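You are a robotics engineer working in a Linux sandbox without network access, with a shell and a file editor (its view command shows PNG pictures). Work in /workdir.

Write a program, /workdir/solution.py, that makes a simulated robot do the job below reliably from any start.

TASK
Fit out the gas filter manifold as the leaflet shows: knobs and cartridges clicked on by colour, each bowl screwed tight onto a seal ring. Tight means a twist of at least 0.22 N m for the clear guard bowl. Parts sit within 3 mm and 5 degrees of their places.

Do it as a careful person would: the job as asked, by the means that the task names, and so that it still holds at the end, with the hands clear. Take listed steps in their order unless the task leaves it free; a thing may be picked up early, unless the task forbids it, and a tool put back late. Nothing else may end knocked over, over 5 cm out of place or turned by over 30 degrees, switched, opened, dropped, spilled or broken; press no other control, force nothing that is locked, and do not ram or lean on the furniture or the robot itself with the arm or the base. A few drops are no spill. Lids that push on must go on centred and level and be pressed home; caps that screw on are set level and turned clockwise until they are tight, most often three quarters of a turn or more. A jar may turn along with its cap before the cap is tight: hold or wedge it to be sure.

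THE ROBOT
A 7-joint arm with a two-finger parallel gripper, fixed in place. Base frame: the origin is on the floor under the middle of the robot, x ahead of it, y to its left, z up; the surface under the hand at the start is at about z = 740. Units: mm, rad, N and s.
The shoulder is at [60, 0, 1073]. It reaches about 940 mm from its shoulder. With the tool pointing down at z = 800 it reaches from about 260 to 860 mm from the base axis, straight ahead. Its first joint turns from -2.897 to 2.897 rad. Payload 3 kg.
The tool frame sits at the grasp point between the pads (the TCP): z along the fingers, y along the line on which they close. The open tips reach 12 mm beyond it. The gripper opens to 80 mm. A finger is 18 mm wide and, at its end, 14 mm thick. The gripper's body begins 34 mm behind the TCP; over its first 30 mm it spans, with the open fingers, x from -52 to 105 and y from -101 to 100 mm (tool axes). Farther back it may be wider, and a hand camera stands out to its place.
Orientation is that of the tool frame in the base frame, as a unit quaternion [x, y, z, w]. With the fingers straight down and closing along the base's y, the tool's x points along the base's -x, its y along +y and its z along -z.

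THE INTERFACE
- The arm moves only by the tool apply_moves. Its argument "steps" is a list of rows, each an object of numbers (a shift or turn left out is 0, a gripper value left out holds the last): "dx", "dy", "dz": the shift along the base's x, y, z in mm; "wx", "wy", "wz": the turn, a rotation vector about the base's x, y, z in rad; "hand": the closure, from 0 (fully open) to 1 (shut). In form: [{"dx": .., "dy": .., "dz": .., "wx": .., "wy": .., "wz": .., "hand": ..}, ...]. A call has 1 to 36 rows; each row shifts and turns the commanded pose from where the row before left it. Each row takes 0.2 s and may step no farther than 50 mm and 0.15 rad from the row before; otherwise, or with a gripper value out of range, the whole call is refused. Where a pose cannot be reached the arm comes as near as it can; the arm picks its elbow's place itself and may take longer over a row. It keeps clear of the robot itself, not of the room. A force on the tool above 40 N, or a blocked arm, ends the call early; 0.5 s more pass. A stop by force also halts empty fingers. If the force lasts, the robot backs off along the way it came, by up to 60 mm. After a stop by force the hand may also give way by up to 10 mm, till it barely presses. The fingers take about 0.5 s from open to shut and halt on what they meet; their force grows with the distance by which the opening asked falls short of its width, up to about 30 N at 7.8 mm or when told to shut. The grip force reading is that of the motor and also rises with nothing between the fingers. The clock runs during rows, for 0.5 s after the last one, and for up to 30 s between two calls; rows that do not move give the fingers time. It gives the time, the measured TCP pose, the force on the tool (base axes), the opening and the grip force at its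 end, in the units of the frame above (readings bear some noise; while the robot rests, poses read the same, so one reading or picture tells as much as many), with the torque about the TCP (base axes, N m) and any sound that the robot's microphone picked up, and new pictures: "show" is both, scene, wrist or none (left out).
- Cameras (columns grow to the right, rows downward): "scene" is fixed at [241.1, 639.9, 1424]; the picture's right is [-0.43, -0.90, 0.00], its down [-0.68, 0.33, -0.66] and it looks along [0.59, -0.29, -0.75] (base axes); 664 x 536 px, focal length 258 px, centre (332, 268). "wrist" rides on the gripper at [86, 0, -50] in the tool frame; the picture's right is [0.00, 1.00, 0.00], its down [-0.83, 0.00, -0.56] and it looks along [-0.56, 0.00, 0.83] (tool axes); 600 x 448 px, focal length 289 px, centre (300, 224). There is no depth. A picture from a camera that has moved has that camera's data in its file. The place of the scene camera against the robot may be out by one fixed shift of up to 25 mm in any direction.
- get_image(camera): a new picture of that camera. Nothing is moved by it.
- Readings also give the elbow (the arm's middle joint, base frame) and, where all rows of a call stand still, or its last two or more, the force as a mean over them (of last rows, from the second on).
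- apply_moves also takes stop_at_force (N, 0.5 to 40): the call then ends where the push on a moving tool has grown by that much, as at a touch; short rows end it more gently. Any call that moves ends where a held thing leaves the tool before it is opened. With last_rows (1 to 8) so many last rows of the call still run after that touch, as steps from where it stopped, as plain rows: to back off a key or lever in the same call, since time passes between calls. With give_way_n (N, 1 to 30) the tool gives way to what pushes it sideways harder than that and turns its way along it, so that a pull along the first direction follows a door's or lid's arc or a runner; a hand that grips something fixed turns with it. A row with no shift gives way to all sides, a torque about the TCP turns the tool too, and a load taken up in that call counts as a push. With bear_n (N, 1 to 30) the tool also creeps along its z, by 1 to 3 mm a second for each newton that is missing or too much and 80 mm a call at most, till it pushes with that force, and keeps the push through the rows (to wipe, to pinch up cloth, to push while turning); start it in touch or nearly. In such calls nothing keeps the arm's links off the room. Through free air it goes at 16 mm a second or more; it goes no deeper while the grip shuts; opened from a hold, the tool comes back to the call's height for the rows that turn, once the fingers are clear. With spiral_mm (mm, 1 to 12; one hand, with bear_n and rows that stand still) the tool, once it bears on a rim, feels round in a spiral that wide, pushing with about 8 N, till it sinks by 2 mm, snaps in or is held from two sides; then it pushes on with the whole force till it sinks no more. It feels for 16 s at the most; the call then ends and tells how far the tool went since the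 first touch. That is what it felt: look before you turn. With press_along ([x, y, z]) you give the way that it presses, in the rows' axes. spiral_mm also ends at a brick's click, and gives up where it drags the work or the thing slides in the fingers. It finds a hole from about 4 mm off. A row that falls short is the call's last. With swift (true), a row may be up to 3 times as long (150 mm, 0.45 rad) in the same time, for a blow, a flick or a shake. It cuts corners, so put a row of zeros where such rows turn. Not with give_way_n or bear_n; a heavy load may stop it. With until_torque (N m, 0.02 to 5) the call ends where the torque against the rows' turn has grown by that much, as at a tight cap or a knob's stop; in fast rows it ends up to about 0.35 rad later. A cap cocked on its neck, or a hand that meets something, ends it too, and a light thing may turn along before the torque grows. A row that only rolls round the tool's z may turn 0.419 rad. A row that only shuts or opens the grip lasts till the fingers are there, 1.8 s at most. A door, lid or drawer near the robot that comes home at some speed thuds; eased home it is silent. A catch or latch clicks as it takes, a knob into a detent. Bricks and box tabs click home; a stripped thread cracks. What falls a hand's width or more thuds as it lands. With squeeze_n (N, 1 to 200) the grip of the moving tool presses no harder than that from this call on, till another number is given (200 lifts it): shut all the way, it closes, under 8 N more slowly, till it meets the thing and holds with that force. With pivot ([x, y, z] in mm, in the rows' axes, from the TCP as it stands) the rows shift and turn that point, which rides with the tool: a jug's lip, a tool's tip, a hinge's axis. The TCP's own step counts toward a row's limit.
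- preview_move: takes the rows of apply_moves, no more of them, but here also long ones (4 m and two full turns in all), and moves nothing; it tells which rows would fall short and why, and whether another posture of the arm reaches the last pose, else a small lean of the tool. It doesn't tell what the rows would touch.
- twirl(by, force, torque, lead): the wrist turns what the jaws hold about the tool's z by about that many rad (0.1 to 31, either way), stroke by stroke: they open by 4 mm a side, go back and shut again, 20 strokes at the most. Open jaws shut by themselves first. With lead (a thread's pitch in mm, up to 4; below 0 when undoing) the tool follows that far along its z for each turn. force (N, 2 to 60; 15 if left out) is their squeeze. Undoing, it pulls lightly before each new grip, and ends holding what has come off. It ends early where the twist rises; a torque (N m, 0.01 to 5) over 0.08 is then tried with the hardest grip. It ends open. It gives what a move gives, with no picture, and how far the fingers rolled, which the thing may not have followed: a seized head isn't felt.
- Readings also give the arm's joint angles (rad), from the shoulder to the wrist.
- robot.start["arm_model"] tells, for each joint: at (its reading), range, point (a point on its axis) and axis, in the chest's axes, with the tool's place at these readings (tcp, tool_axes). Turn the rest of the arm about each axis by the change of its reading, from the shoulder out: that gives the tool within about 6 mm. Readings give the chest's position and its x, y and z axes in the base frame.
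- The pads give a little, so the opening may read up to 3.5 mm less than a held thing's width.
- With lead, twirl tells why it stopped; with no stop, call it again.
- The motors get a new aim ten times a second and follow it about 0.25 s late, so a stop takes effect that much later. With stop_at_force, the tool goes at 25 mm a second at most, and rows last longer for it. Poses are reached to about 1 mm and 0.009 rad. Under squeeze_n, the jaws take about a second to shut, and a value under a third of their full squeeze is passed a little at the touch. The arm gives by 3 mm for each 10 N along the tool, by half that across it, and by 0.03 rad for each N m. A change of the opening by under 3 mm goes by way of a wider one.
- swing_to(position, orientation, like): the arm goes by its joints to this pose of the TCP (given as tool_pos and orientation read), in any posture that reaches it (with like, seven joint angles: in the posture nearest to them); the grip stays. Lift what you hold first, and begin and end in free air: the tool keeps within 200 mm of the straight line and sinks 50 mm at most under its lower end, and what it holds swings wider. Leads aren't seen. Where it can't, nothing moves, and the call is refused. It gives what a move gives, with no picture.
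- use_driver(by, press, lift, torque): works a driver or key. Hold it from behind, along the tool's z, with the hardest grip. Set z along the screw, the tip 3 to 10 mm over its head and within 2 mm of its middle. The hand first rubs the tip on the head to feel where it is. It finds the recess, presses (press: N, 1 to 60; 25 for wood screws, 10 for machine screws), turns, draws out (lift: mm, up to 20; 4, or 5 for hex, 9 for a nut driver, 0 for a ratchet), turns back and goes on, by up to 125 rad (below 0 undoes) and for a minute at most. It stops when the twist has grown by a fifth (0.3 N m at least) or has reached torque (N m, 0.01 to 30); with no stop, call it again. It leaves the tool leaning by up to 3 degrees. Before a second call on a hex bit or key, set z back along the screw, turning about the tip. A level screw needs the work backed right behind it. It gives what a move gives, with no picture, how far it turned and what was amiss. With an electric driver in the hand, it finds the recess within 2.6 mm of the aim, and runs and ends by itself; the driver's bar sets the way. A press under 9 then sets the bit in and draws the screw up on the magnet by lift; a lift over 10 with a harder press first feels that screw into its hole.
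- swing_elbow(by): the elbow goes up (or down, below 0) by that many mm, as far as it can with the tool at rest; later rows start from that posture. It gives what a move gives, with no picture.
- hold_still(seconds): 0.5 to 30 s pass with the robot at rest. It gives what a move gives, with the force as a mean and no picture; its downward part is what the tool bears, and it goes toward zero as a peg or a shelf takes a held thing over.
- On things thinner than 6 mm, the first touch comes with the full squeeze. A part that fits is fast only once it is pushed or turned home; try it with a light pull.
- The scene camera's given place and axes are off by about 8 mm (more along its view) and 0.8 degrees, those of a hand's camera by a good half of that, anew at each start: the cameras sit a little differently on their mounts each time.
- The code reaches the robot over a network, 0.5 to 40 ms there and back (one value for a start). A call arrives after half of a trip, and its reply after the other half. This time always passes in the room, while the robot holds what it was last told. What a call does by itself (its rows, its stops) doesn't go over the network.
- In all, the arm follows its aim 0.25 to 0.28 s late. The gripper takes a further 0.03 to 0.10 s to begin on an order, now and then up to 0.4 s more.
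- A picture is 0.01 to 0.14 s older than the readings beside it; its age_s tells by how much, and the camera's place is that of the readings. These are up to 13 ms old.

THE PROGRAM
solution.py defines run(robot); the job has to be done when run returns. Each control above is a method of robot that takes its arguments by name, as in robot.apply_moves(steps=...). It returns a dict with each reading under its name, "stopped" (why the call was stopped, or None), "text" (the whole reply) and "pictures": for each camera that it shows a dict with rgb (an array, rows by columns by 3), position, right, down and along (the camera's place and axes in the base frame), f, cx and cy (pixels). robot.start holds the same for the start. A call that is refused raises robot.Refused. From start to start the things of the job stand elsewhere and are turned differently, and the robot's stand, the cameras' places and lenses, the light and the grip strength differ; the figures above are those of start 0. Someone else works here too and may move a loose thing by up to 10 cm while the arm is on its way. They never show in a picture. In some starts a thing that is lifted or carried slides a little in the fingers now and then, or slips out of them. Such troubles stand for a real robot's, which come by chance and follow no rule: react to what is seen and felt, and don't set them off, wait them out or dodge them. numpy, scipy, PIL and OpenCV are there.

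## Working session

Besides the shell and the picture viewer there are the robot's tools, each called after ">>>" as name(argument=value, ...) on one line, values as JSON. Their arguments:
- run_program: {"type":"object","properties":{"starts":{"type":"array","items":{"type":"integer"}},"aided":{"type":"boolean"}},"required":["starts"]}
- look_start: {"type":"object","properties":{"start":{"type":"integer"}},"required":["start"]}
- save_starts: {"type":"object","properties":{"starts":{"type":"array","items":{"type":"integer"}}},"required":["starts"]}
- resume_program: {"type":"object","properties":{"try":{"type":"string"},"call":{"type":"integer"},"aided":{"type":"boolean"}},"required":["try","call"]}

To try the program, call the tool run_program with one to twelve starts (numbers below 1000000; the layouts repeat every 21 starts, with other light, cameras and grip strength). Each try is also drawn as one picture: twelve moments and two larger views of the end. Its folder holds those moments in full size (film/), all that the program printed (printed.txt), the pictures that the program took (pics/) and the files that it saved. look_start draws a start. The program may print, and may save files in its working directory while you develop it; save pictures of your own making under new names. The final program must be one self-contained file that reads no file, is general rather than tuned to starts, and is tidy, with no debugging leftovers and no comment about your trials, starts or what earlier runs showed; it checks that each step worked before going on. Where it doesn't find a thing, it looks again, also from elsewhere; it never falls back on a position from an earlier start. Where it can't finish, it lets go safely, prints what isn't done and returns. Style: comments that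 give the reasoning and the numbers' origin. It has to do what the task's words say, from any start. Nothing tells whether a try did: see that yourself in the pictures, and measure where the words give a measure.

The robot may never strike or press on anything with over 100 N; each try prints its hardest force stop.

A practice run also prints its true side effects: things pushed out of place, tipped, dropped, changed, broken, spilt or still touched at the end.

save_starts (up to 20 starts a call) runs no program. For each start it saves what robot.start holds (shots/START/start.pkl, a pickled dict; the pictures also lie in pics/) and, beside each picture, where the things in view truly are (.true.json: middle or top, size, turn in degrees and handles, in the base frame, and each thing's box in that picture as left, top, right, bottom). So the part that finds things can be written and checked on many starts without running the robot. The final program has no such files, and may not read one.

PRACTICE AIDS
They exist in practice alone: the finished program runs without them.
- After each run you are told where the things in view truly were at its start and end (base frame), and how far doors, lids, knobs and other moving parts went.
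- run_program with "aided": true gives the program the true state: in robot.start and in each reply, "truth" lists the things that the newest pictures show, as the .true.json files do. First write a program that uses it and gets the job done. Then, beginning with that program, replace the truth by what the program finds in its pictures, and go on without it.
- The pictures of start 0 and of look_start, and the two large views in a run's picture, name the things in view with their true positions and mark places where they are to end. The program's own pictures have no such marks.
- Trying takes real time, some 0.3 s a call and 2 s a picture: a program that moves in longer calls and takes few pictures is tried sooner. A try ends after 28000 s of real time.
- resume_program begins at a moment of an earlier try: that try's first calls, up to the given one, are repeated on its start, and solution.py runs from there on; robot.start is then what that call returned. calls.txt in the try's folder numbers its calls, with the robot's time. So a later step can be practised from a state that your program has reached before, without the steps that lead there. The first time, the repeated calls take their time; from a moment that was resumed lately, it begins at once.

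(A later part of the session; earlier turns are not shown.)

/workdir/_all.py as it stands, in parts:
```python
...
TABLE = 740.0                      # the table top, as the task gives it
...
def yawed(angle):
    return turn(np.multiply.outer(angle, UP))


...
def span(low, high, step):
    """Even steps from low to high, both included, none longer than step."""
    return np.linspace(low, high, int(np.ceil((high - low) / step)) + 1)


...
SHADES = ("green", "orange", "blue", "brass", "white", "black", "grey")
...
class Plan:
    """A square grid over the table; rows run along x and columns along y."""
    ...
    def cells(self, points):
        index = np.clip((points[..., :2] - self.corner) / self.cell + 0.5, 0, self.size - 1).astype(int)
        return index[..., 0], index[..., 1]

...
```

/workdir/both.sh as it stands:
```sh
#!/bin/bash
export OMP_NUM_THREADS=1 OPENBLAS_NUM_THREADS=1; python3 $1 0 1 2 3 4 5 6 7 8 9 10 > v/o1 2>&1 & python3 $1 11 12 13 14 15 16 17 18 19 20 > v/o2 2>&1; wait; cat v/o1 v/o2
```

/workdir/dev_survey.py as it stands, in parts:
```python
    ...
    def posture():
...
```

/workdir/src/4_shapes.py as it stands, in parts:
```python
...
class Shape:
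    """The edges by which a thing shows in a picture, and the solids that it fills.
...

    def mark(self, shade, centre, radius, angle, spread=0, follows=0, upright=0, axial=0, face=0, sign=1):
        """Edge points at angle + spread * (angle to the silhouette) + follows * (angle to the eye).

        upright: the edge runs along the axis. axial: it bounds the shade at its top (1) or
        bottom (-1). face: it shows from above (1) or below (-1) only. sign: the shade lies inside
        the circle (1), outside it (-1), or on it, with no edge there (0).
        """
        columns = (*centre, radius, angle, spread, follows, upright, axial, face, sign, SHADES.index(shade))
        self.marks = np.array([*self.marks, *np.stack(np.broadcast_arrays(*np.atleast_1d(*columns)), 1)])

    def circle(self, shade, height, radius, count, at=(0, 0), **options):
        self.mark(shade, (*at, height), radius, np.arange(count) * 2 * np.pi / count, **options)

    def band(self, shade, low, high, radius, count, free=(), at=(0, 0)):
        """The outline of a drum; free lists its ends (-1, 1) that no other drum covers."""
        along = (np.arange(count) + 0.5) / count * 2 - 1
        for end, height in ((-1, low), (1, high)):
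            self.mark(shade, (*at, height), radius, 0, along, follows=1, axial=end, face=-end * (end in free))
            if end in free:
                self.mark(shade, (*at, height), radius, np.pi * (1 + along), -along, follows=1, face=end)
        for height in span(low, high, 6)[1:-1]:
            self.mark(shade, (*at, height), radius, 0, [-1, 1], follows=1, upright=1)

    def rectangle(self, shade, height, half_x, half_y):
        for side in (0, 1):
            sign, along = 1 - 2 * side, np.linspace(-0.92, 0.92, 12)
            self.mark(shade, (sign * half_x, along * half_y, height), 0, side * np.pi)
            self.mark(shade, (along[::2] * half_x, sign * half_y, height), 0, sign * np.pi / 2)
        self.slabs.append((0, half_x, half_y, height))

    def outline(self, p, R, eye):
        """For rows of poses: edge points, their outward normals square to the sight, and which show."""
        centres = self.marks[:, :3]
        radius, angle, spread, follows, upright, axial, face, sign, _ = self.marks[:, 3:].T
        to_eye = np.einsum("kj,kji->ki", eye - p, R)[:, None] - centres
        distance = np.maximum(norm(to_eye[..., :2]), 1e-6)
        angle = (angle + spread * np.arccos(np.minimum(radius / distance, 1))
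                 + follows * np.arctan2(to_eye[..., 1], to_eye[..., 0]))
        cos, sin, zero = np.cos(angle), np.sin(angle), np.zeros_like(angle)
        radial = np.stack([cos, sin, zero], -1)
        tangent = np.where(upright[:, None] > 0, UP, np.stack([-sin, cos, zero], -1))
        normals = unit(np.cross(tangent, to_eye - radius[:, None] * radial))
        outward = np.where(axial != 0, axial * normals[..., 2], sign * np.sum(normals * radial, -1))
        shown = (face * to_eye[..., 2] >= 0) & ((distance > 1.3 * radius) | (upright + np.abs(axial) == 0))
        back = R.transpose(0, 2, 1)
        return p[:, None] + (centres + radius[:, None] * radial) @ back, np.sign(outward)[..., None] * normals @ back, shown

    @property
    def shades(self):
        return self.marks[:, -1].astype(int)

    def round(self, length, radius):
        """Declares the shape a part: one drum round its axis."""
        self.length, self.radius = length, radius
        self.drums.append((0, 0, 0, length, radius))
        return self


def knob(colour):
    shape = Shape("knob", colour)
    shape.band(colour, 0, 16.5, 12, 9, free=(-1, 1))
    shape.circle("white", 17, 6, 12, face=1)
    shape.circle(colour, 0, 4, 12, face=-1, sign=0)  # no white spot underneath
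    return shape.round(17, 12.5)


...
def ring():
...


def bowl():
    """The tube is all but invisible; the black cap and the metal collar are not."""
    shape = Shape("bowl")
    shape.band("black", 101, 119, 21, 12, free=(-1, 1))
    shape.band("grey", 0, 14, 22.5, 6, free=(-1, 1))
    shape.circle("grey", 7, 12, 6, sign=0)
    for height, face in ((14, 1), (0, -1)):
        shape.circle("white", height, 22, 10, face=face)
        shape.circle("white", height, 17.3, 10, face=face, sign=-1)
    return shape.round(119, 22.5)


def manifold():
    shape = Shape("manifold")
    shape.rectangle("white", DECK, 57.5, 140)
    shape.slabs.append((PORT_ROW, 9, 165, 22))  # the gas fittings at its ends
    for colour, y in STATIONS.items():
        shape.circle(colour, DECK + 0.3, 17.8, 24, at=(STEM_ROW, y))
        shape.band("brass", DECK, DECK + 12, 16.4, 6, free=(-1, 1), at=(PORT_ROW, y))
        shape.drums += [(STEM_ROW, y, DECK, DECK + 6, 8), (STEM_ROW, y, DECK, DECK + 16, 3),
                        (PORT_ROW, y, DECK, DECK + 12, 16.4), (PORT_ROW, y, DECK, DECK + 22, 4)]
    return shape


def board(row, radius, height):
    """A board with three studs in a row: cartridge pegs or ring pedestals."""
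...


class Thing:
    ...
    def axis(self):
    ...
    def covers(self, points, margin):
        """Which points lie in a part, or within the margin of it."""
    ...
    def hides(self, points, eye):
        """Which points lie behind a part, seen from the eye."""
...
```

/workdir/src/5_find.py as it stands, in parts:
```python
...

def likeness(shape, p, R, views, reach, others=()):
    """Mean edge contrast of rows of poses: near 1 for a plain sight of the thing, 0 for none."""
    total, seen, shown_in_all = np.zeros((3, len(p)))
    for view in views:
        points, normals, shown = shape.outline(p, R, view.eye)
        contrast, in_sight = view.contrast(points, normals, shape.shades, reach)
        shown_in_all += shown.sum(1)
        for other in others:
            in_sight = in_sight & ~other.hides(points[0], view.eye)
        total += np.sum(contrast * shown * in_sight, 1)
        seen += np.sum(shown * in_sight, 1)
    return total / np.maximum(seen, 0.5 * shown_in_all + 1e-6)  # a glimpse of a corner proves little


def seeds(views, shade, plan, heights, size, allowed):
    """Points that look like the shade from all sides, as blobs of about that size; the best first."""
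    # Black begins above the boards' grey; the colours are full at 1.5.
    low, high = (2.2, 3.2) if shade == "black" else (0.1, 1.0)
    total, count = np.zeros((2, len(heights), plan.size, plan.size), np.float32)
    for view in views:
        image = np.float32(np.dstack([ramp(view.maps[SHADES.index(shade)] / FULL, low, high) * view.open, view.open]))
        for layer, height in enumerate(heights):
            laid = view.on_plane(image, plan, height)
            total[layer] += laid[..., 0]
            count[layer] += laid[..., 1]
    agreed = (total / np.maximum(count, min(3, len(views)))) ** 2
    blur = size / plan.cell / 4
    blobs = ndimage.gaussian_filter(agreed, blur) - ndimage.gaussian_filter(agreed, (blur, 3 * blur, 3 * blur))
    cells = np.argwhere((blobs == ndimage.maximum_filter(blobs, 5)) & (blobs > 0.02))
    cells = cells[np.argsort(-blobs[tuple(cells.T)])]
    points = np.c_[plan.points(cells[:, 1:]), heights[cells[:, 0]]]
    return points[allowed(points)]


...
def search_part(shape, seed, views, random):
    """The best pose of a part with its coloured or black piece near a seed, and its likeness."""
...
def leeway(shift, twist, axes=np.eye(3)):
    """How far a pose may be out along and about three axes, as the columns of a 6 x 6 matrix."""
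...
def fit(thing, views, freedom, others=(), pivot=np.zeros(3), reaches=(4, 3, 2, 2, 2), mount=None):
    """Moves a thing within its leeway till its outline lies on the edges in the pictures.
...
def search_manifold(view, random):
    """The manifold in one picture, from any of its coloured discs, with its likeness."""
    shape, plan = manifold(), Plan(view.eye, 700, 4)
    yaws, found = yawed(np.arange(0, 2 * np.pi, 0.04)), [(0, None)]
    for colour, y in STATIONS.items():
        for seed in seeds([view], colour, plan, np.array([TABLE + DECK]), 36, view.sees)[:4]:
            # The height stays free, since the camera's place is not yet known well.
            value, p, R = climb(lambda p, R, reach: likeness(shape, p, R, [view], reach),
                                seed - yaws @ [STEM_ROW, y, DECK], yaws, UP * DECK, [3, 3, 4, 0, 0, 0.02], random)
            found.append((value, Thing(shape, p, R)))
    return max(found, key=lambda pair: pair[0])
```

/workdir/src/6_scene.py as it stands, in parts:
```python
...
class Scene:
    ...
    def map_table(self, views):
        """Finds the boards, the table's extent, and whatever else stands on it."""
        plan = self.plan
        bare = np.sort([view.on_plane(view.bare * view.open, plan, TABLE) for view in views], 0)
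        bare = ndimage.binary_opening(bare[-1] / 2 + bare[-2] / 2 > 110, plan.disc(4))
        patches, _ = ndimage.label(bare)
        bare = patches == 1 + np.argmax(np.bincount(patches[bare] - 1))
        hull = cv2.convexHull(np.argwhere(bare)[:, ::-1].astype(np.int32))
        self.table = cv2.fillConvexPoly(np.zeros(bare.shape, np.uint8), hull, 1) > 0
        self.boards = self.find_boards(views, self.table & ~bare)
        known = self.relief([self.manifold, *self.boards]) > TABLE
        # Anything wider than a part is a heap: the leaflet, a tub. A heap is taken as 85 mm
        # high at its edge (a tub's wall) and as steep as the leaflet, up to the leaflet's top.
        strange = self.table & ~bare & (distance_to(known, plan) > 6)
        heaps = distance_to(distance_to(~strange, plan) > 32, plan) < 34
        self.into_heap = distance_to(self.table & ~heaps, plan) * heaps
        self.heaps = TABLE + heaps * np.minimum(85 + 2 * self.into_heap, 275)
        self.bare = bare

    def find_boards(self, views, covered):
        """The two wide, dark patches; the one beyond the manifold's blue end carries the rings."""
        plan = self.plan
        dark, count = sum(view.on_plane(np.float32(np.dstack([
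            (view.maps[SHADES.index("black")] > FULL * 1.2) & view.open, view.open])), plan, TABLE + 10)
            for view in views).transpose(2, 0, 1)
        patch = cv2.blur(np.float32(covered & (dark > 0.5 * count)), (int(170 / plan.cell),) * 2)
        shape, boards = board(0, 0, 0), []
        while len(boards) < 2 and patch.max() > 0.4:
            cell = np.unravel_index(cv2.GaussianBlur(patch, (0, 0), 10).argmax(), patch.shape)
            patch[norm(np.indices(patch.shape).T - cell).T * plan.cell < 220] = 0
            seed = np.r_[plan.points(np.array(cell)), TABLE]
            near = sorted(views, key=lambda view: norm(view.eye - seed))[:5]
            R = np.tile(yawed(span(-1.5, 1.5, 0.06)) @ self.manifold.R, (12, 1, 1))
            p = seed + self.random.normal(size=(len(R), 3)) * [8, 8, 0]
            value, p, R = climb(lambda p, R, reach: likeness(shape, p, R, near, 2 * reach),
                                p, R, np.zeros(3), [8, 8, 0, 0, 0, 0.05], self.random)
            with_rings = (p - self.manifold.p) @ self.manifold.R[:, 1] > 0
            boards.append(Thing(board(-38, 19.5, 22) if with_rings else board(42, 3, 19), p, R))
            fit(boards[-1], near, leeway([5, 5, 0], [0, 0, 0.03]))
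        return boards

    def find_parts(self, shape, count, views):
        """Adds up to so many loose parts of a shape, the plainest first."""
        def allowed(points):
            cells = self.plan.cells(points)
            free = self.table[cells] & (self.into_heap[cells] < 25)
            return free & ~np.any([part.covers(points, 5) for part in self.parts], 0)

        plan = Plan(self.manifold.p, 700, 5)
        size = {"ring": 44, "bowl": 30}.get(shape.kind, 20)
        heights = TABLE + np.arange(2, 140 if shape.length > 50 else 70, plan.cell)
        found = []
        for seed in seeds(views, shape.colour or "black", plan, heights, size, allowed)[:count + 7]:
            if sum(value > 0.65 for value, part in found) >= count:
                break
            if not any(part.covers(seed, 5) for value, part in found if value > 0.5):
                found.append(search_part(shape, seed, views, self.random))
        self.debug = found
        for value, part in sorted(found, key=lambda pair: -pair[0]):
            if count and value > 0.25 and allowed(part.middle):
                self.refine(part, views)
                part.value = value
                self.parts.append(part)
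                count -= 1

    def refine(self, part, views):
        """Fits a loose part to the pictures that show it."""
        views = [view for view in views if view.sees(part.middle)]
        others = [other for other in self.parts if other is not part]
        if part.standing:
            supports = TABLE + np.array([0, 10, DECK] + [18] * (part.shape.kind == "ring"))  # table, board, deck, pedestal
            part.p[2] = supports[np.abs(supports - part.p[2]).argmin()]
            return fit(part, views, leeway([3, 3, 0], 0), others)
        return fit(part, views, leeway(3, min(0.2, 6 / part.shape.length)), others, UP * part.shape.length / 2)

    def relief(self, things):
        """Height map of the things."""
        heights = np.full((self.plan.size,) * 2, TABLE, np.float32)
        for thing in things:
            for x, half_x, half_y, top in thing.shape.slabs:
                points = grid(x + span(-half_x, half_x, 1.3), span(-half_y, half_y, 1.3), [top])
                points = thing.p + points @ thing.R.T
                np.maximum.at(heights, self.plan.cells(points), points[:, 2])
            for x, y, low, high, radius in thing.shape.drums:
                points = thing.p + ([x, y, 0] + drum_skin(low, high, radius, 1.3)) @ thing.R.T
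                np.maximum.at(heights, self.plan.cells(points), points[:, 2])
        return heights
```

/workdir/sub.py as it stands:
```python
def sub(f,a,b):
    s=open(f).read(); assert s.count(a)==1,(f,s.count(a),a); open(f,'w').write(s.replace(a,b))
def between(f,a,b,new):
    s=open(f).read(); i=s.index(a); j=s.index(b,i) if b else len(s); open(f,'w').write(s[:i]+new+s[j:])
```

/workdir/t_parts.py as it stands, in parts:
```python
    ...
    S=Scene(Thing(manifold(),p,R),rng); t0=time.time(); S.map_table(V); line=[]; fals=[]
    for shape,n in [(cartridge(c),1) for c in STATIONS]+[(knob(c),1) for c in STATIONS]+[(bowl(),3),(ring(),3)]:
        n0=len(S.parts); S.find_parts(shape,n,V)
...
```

View /workdir/v/a.png

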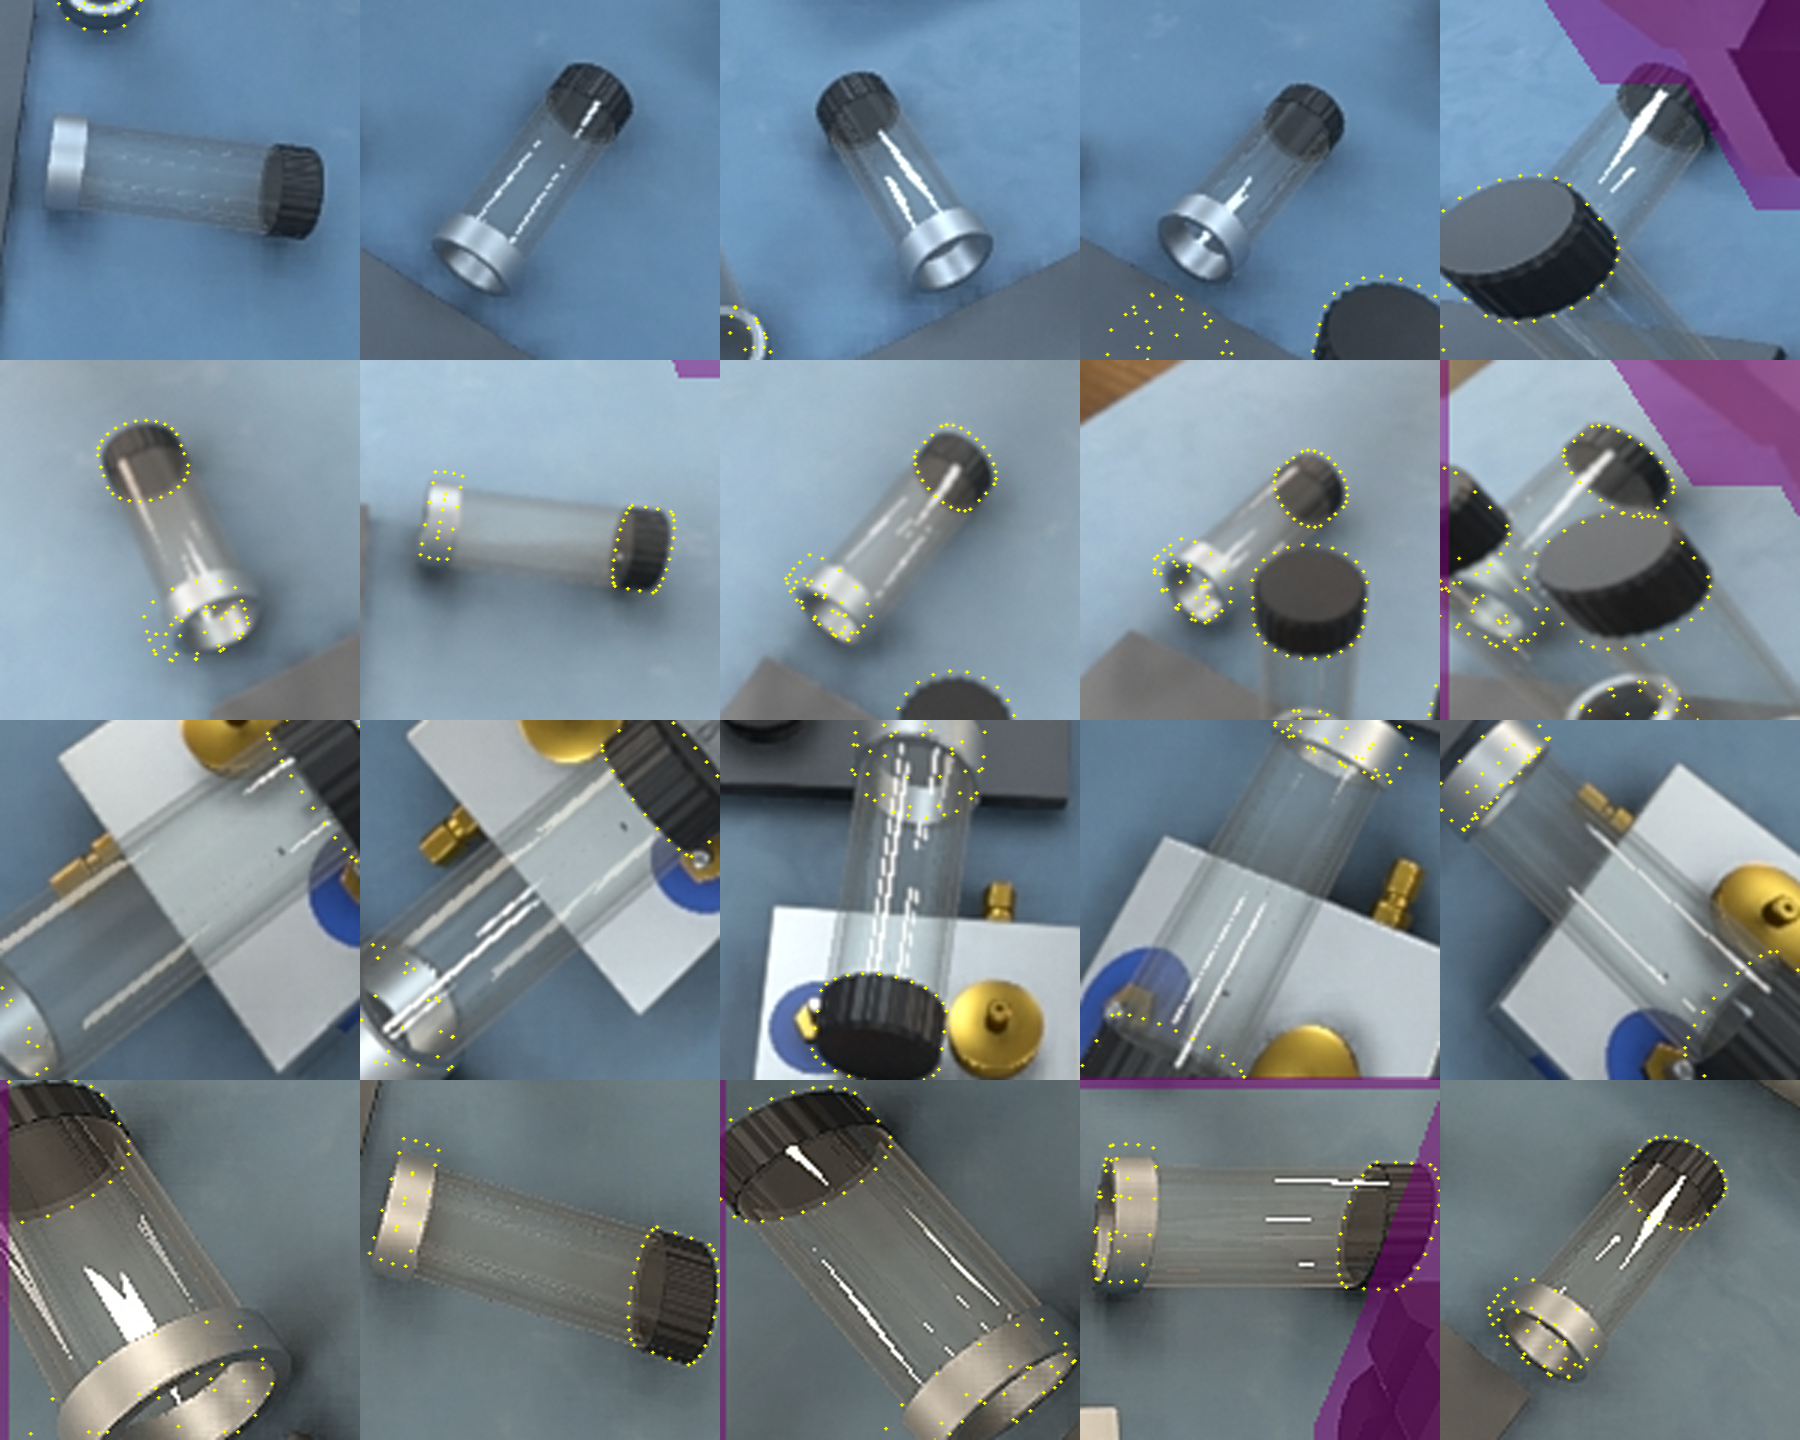

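```bash
cd /workdir; python3 - <<'E'
from sub import *
f='src/4_shapes.py'
between(f,'    def mark(','    def circle(','''    def mark(self, shade, centre, radius, angle, spread=0, follows=0, upright=0, axial=0, face=0, sign=1, erect=0):
        """Edge points at angle + spread * (angle to the silhouette) + follows * (angle to the eye).

        upright: the edge runs along the axis. axial: it bounds the shade at its top (1) or bottom (-1).
        face: it shows only from above (1) or below (-1). erect: only while the thing stands (1) or lies (-1).
        sign: the shade is inside the circle (1), outside it (-1), or on it with no edge there (0).
        """
        columns = (*centre, radius, angle, spread, follows, upright, axial, face, sign, erect, SHADES.index(shade))
        self.marks = np.array([*self.marks, *np.stack(np.broadcast_arrays(*np.atleast_1d(*columns)), 1)])

''')
between(f,'    def band(','    def rectangle(','''    def band(self, shade, low, high, radius, count, free=(), at=(0, 0), **options):
        """The outline of a drum; free lists its ends (-1, 1) that no other drum covers."""
        along = (np.arange(count) + 0.5) / count * 2 - 1
        for end, height in ((-1, low), (1, high)):
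            centre = (*at, height)
            self.mark(shade, centre, radius, 0, along, follows=1, axial=end, face=-end * (end in free), **options)
            if end in free:
                self.mark(shade, centre, radius, np.pi * (1 + along), -along, follows=1, face=end, **options)
        for height in span(low, high, max(6, (high - low) / 8))[1:-1]:
            self.mark(shade, (*at, height), radius, 0, [-1, 1], follows=1, upright=1, **options)

''')
sub(f,'face, sign, _ = self.marks','face, sign, _, _ = self.marks')
sub(f,'''        back = R.transpose(0, 2, 1)
        return p[:, None] + (centres + radius[:, None] * radial) @ back, np.sign(outward)[..., None] * normals @ back, shown
''','''        back = R.transpose(0, 2, 1)
        points = p[:, None] + (centres + radius[:, None] * radial) @ back
        return points, np.sign(outward)[..., None] * normals @ back, shown & self.suits(R)

    def suits(self, R):
        """Which marks belong to each row's posture."""
        return np.outer(np.abs(R[:, 2, 2]) - 0.75, self.marks[:, -2]) >= 0

    def usual(self, R):
        """The marks that show from above: the measure against which a pose's edges are counted."""
        return self.suits(R) & (self.marks[:, -4] >= 0)
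''')
sub(f,'''    shape.circle(colour, 0, 4, 12, face=-1, sign=0)  # no white spot underneath
''','')
between(f,'def bowl()','def manifold()','''def bowl():
    """The collar is a mirror: it shines only where it faces up."""
    shape = Shape("bowl")
    shape.band("black", 101, 119, 21, 12, free=(-1, 1))
    shape.band("grey", 0, 14, 22.5, 6, free=(-1, 1), erect=1)
    for height, face in ((14, 1), (0, -1)):
        shape.circle("white", height, 22, 10, face=face, erect=1)
        shape.circle("white", height, 17.3, 10, face=face, sign=-1, erect=1)
    for height, end in ((14, 1), (0, -1)):
        shape.mark("white", (0, 0, height), 22.5, 0, span(-0.6, 0.6, 0.12), follows=1, axial=end, erect=-1)
    for height in span(25, 90, 16):
        shape.mark("grey", (0, 0, height), 20, 0, [-1, 1], follows=1, upright=1, erect=-1)
    return shape.round(119, 22.5)


''')
f='src/5_find.py'
between(f,'def likeness','def seeds','''def likeness(shape, p, R, views, reach, others=()):
    """Mean edge contrast of rows of poses: near 1 for a plain sight of the thing, 0 for none."""
    total, seen, usual = np.zeros(len(p)), np.zeros(len(p)), shape.usual(R)
    for view in views:
        points, normals, shown = shape.outline(p, R, view.eye)
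        contrast, in_sight = view.contrast(points, normals, shape.shades, reach)
        for other in others:
            in_sight = in_sight & ~other.hides(points[0], view.eye)
        # A mark that the pose turns away counts 0.4: less than one found, more than one missed.
        total += np.sum(((contrast - 0.4) * shown + 0.4 * usual) * in_sight, 1)
        seen += np.sum(usual * in_sight, 1)
    return total / np.maximum(seen, 0.5 * len(views) * usual.sum(1))  # a glimpse of a corner proves little


''')
f='src/6_scene.py'
sub(f,'board(-38, 19.5, 22)','board(-38, 20, 18)')
sub(f,'''            free = self.table[cells] & (self.into_heap[cells] < 25)
''','''            free = self.table[cells] & (self.into_heap[cells] < 25) & (points[..., 2] > ground[cells] - 3)
''')
sub(f,'''        plan = Plan(self.manifold.p, 700, 5)
''','''        plan, ground = Plan(self.manifold.p, 700, 5), self.ground()
''')
sub(f,'value > 0.65 for','value > 0.72 for')
between(f,'            supports = TABLE','            return fit(part, views, leeway([3, 3, 0], 0)','''            foot = part.p + 0.7 * part.shape.radius * yawed(span(0, 6, 0.3))[:, 0]
            part.p[2] = np.sort(self.ground()[self.plan.cells(foot)])[-6]
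''')
sub(f,'''    def relief(self''','''    def ground(self):
        return self.relief([self.manifold, *self.boards])

    def relief(self''')
sub(f,'known = self.relief([self.manifold, *self.boards]) > TABLE','known = self.ground() > TABLE')
sub('t_parts.py','[(bowl(),3),(ring(),3)]','[(ring(),3),(bowl(),3)]')
E
./both.sh t_parts.py
```

```text
0 c0.72 c0.78 c0.79 k1.01 k1.06 k1.06 r0.51[100.0,0deg,T0] r0.48[170.4,68deg,T0] r0.30[467.3,0deg,T0] b0.85[2.0,0deg,T0] b0.85 b0.47[91.6,158deg,T0] | false [0.35 0.   0.   0.   0.   0.   0.43 0.45] 27
1 c0.72 c0.72 c0.76 k0.99[1.6,0deg,T0] k0.50[207.2,135deg,T0] k0.97 r0.76[1.8,0deg,T0] r0.43[415.3,69deg,T0] r0.39[176.6,0deg,T0] b0.79 b0.74 b0.67 | false [0.   0.   0.   0.   0.39 0.   0.36 0.45] 27
2 c0.77 c0.77 c0.80 k1.03 k0.26[856.5,116deg,T0] k0.37[397.7,0deg,T0] r0.78 r0.41[148.9,0deg,T0] r0.36[175.7,0deg,T0] b0.84 b0.75 b0.73 | false [0.   0.   0.   0.   0.32 0.32 0.39 0.  ] 25
3 c0.71 c0.80 c0.75 k1.02 k0.81[1.7,-1deg,T31] k0.34[16.1,0deg,T0] r0.66 r0.43[554.9,0deg,T0] r0.41[251.3,0deg,T0] b0.92[1.9,0deg,T0] b0.77 b0.76 | false [0.31 0.   0.   0.   0.   0.55 0.38 0.  ] 24
4 c0.77 c0.76[2.0,0deg,T0] c0.78 k0.99[1.9,0deg,T0] k0.29[300.3,156deg,T0] k1.06[1.7,0deg,T0] r0.87 r0.82 r0.77 b0.71 b0.65 b0.60[2.4,-1deg,T91] | false [0.   0.   0.   0.   0.49 0.   0.38 0.32] 26
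5 c0.72 c0.74[1.7,0deg,T0] c0.82 k1.00 k1.02 k0.32[16.8,0deg,T0] r0.54 r0.50[392.8,71deg,T0] r0.46[161.1,0deg,T0] b0.92[2.1,0deg,T0] b0.88[2.1,0deg,T0] b0.78 | false [0.   0.   0.   0.   0.   0.55 0.42 0.48] 24
6 c0.72 c0.77 c0.77 k1.06 k0.77 k1.01 r0.45[159.3,0deg,T0] r0.44[171.8,0deg,T0] r0.40[921.3,34deg,T0] b0.89 b0.88 b0.75 | false [0.   0.44 0.   0.45 0.   0.   0.36 0.34] 23
7 c0.77 c0.81 c0.77 k0.99 k0.84[1.5,-4deg,T36] k1.02 r0.42[183.0,0deg,T0] r0.42[512.7,0deg,T0] r0.41[168.5,0deg,T0] b0.90 b0.86 b0.81 | false [0.  0.  0.  0.  0.  0.  0.4 0. ] 21
8 c0.69 c0.80[1.7,0deg,T0] c0.80 k0.98[2.2,0deg,T0] k0.96[2.2,1deg,T31] k0.55[404.1,0deg,T0] r0.46[170.8,0deg,T0] r0.40[70.4,0deg,T0] r0.37[925.8,34deg,T0] b0.85 b0.84 b0.72 | false [0.3  0.   0.   0.   0.   0.32 0.32 0.  ] 27
9 c0.80 c0.78 c0.80 k1.02 k0.77[0.7,122deg,T31] k0.95 r0.42[582.1,0deg,T0] r0.41[156.6,0deg,T0] r0.35[155.4,0deg,T0] b0.90[1.6,0deg,T0] b0.80[1.6,0deg,T0] b0.75 | false [0.   0.   0.   0.   0.   0.   0.31 0.  ] 20
10 c0.80 c0.86 c0.78 k1.06 k0.35[372.7,0deg,T0] k1.00 r0.43[180.1,0deg,T0] r0.37[234.2,74deg,T0] r0.35[923.6,30deg,T0] b0.88[1.6,0deg,T0] b0.83[2.3,0deg,T0] b0.30[804.9,55deg,T91] | false [0.   0.   0.   0.   0.3  0.   0.36 0.29] 25
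11 c0.75 c0.76 c0.77 k1.03 k0.27[319.2,155deg,T0] k0.75 r0.49[173.6,72deg,T0] r0.45[186.3,0deg,T0] r0.40[96.6,0deg,T0] b0.79 b0.74 b0.46[106.8,179deg,T0] | false [0.   0.   0.   0.   0.36 0.   0.33 0.49] 25
12 MISSING bowl c0.85 c0.80 c0.78 k1.06 k0.27[184.4,174deg,T0] k0.56[384.7,0deg,T0] r0.43[243.8,74deg,T0] r0.41[153.3,0deg,T0] r0.41[350.0,45deg,T0] b0.84 b0.81 | false [0.   0.   0.   0.   0.51 0.32 0.37 0.42] 29
13 c0.79 c0.87[2.5,2deg,T90] c0.75[1.6,0deg,T0] k0.95[0.9,-3deg,T31] k0.97 k1.04 r0.79 r0.43[475.1,75deg,T0] r0.40[147.6,0deg,T0] b0.92 b0.80[1.7,0deg,T0] b0.70 | false [0.   0.   0.   0.   0.   0.   0.45 0.41] 23
14 c0.80 c0.84 c0.79 k1.06 k1.05 k0.31[37.8,157deg,T0] r0.67[0.8,6deg,T0] r0.44[918.6,29deg,T0] r0.41[179.1,0deg,T0] b0.89 b0.88 b0.71 | false [0.   0.   0.   0.   0.   0.57 0.37 0.45] 24
15 c0.79 c0.74 c0.77 k0.43[330.8,47deg,T0] k0.76 k1.00 r0.73[2.4,6deg,T0] r0.43[163.1,0deg,T0] r0.39[415.4,72deg,T0] b0.90 b0.76 b0.43[79.6,178deg,T0] | false [0.   0.47 0.   0.52 0.   0.   0.38 0.35] 30
16 c0.74 c0.77 c0.82 k1.05 k0.26[327.3,143deg,T0] k0.31[16.8,0deg,T0] r0.77[2.2,6deg,T0] r0.36[166.8,0deg,T0] r0.35[609.0,63deg,T0] b0.85[1.6,0deg,T0] b0.77 b0.71 | false [0.   0.   0.   0.   0.35 0.57 0.34 0.46] 28
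17 c0.83 c0.82 c0.79 k0.99 k1.05 k1.05 r0.81 r0.51[95.2,0deg,T0] r0.44[179.3,0deg,T0] b0.88 b0.87 b0.66 | false [0.   0.   0.   0.   0.55 0.   0.39 0.41] 25
18 c0.79 c0.82 c0.79 k1.00 k0.33[382.1,59deg,T0] k1.03 r0.42[177.9,0deg,T0] r0.42[153.7,0deg,T0] r0.38[177.0,0deg,T0] b0.87 b0.79 b0.76 | false [0.   0.   0.   0.47 0.5  0.   0.25 0.  ] 24
19 c0.78 c0.80 c0.88 k1.06 k0.51[242.2,129deg,T0] k0.52[366.7,0deg,T0] r0.53[249.0,68deg,T0] r0.47[578.2,0deg,T0] r0.44[173.9,0deg,T0] b0.90[1.7,0deg,T0] b0.82 b0.74 | false [0.   0.   0.   0.46 0.35 0.34 0.37 0.23] 27
20 MISSING ring c0.77 c0.77 c0.76 k1.00 k0.29[354.1,151deg,T0] k0.55[374.7,0deg,T0] r0.40[190.4,0deg,T0] r0.31[940.4,42deg,T0] b0.89 b0.86 b0.73 | false [0.   0.   0.   0.   0.32 0.31 0.32 0.  ] 26
```

```bash
cd /workdir; python3 - <<'E'
from sub import *
f='src/5_find.py'
sub(f,'def seeds(views, shade, plan, heights, size, allowed):','def seeds(views, shade, plan, heights, size, floor):')
sub(f,'''    """Points that look like the shade from all sides, as blobs of about that size; the best first."""''','''    """Middles of blobs of about that size above the floor that show the shade from all sides; the best first."""''')
sub(f,'''min(3, len(views)))) ** 2
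''','''min(3, len(views)))) ** 2 * (heights[:, None, None] > floor)
''')
sub(f,'''    blobs = ndimage.gaussian_filter(agreed, blur) - ndimage.gaussian_filter(agreed, (blur, 3 * blur, 3 * blur))
''','''    blobs = ndimage.gaussian_filter(agreed, blur, mode=("constant" if len(heights) > 1 else "nearest", "nearest", "nearest"))
    blobs -= ndimage.gaussian_filter(blobs, (0, 3 * blur, 3 * blur))
''')
sub(f,'''    points = np.c_[plan.points(cells[:, 1:]), heights[cells[:, 0]]]
    return points[allowed(points)]
''','''    return np.c_[plan.points(cells[:, 1:]), heights[cells[:, 0]]]
''')
sub(f,'36, view.sees)','36, TABLE)')
f='src/6_scene.py'
between(f,'    def find_parts','    def refine','''    def find_parts(self, shape, count, views):
        """Adds up to so many loose parts of a shape, the plainest first."""
        def taken(point):
            return any(part.covers(point, 5) for part in self.parts)

        plan = Plan(self.manifold.p, 700, 5)
        cells = self.plan.cells(plan.points(np.indices((plan.size,) * 2).transpose(1, 2, 0)))
        floor = np.where(self.table & (self.into_heap < 25), self.ground(), np.inf)[cells]
        size = {"ring": 44, "bowl": 30}.get(shape.kind, 20)
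        heights = TABLE + np.arange(2, 140 if shape.length > 50 else 70, plan.cell)
        found = []
        for seed in seeds(views, shape.colour or "black", plan, heights, size, floor):
            plain = [part for value, part in found if value > 0.7]
            if len(plain) >= count or len(found) > count + 7:
                break
            if not taken(seed) and not any(part.covers(seed, 5) for part in plain):
                found.append(search_part(shape, seed, views, self.random))
        self.debug = found
        for value, part in sorted(found, key=lambda pair: -pair[0]):
            if count and value > 0.25 and not taken(part.middle):
                self.refine(part, views)
                part.value = value
                self.parts.append(part)
                count -= 1

''')
E
./both.sh t_parts.py
```

```text
0 c0.72 c0.78 c0.80 k1.01 k1.06 k1.06 r0.89 r0.77 r0.77 b0.86 b0.85[2.0,0deg,T0] b0.81 | false [0.   0.   0.   0.   0.   0.   0.47 0.39] 22
1 c0.72 c0.72 c0.76 k0.98[1.6,0deg,T0] k1.00 k0.97 r0.79[1.8,0deg,T0] r0.77 r0.71 b0.79 b0.73 b0.67 | false [0.   0.   0.   0.   0.   0.   0.39 0.45] 27
2 c0.77 c0.77 c0.80 k1.03 k1.03 k1.02 r0.85 r0.79[1.6,0deg,T0] r0.75 b0.84 b0.75 b0.73 | false [0.   0.   0.   0.   0.   0.   0.39 0.23] 20
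3 c0.71 c0.80 c0.75 k1.01 k0.81[1.6,-2deg,T31] k1.05 r0.80 r0.76 r0.69 b0.92[1.9,0deg,T0] b0.75 b0.74[1.8,0deg,T91] | false [0.   0.   0.   0.   0.   0.   0.41 0.35] 24
4 c0.77 c0.76[2.0,0deg,T0] c0.78 k0.99[1.9,0deg,T0] k0.99[2.3,0deg,T0] k1.06[1.7,0deg,T0] r0.86 r0.83 r0.60 b0.71 b0.65 b0.57[2.4,-1deg,T91] | false [0.   0.   0.   0.   0.   0.   0.43 0.36] 29
5 c0.72 c0.74[1.7,0deg,T0] c0.82 k1.00 k1.02 k1.04 r0.93 r0.89 r0.86[2.7,5deg,T0] b0.91[2.1,0deg,T0] b0.87[2.1,0deg,T0] b0.73 | false [0.   0.   0.   0.   0.39 0.   0.49 0.34] 21
6 c0.72 c0.77 c0.77 k1.06 k0.77 k1.01 r0.83 r0.81[2.2,0deg,T0] r0.81 b0.89 b0.88 b0.75 | false [0.   0.44 0.   0.45 0.   0.   0.42 0.29] 22
7 c0.77 c0.81 c0.77 k0.99 k0.89[1.6,-4deg,T36] k1.02 r0.81 r0.79 r0.77 b0.90 b0.86 b0.81 | false [0.   0.   0.   0.   0.   0.   0.42 0.  ] 21
8 c0.70 c0.80[1.7,0deg,T0] c0.79 k0.98[2.2,0deg,T0] k0.76[2.1,2deg,T31] k1.06 r0.82 r0.82 r0.68[1.3,7deg,T0] b0.85 b0.84 b0.73 | false [0.3  0.   0.   0.   0.   0.   0.46 0.  ] 27
9 c0.80 c0.78 c0.80 k1.02 k0.76[0.7,121deg,T31] k0.95 r0.90[1.9,0deg,T0] r0.86 r0.83[1.5,0deg,T0] b0.90[1.6,0deg,T0] b0.80[1.6,0deg,T0] b0.75 | false [0.   0.   0.   0.   0.   0.   0.37 0.  ] 19
10 c0.80 c0.86 c0.78 k1.06 k1.02[1.6,0deg,T0] k1.00 r0.86 r0.81 r0.77 b0.88[1.6,0deg,T0] b0.83[2.3,0deg,T0] b0.76[3.0,1deg,T91] | false [0.   0.   0.   0.   0.   0.   0.49 0.  ] 20
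11 c0.75 c0.76 c0.77 k1.02 k1.05 k0.76 r0.85 r0.83 r0.70 b0.80[1.6,1deg,T91] b0.78 b0.74 | false [0.   0.   0.   0.   0.   0.   0.47 0.  ] 22
12 c0.85 c0.80 c0.78 k1.06 k1.05 k1.06 r0.89[1.5,0deg,T0] r0.86 r0.85 b0.84 b0.81 b0.69 | false [0.   0.   0.   0.   0.   0.   0.41 0.46] 26
13 c0.79 c0.87[2.5,2deg,T90] c0.75[1.6,0deg,T0] k0.95[0.9,-3deg,T31] k0.96 k1.04 r0.79[1.5,0deg,T0] r0.77[1.8,6deg,T0] r0.75[1.7,0deg,T0] b0.91 b0.80[1.7,0deg,T0] b0.70 | false [0.   0.   0.   0.   0.   0.   0.43 0.39] 25
14 c0.80 c0.84 c0.79 k1.06 k1.05 k1.06 r0.88 r0.86 r0.84 b0.90 b0.88 b0.72 | false [0.   0.   0.   0.   0.   0.   0.24 0.34] 19
15 c0.79 c0.74 c0.77 k1.05 k0.76 k0.99 r0.86 r0.83 r0.81 b0.90 b0.76 b0.66 | false [0.   0.47 0.   0.   0.   0.   0.43 0.43] 29
16 c0.74 c0.77 c0.82 k1.05 k1.06 k1.05 r0.88 r0.85 r0.81 b0.85[1.6,0deg,T0] b0.77 b0.71 | false [0.   0.   0.   0.46 0.38 0.   0.31 0.  ] 20
17 c0.83 c0.82 c0.79 k0.99 k1.04 k1.05 r0.89 r0.87 r0.69 b0.89 b0.87 b0.75 | false [0.   0.   0.   0.   0.   0.   0.51 0.  ] 21
18 c0.81 c0.82 c0.79 k1.00 k1.02 k1.04 r0.80 r0.80 r0.73 b0.87 b0.79 b0.75 | false [0.   0.   0.   0.47 0.   0.   0.   0.  ] 24
19 c0.78 c0.80 c0.88 k1.06 k1.05 k1.06 r0.81 r0.76 r0.75 b0.90[1.7,0deg,T0] b0.78 b0.74 | false [0.   0.   0.   0.46 0.   0.   0.53 0.22] 22
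20 c0.77 c0.77 c0.76 k0.99 k1.05 k1.06 r0.90 r0.81 r0.79 b0.90 b0.86 b0.73 | false [0.   0.   0.   0.   0.   0.   0.27 0.  ] 21
```

```bash
cd /workdir; ls; cat build.sh; wc -l src/*.py
```

```text
__pycache__
_all.py
base0.py
base1.py
both.sh
build.sh
cal.pkl
cal0.py
cal1.pkl
col.py
data.py
dev_survey.py
lay.py
lib.py
m2.py
mont.py
ov0.py
ov1.py
ov2.py
ov3.py
pics
runs
sheet.py
shots
show_truth.py
solution.py
src
start0
sub.py
t_cal.py
t_ground.py
t_parts.py
t_show.py
v
#!/bin/bash
cd /workdir; cat src/[0-9]*.py "$@" > solution.py; python3 -m py_compile solution.py
   66 src/1_base.py
  163 src/2_arm.py
  141 src/3_view.py
  199 src/4_shapes.py
  141 src/5_find.py
  109 src/6_scene.py
  819 total
```

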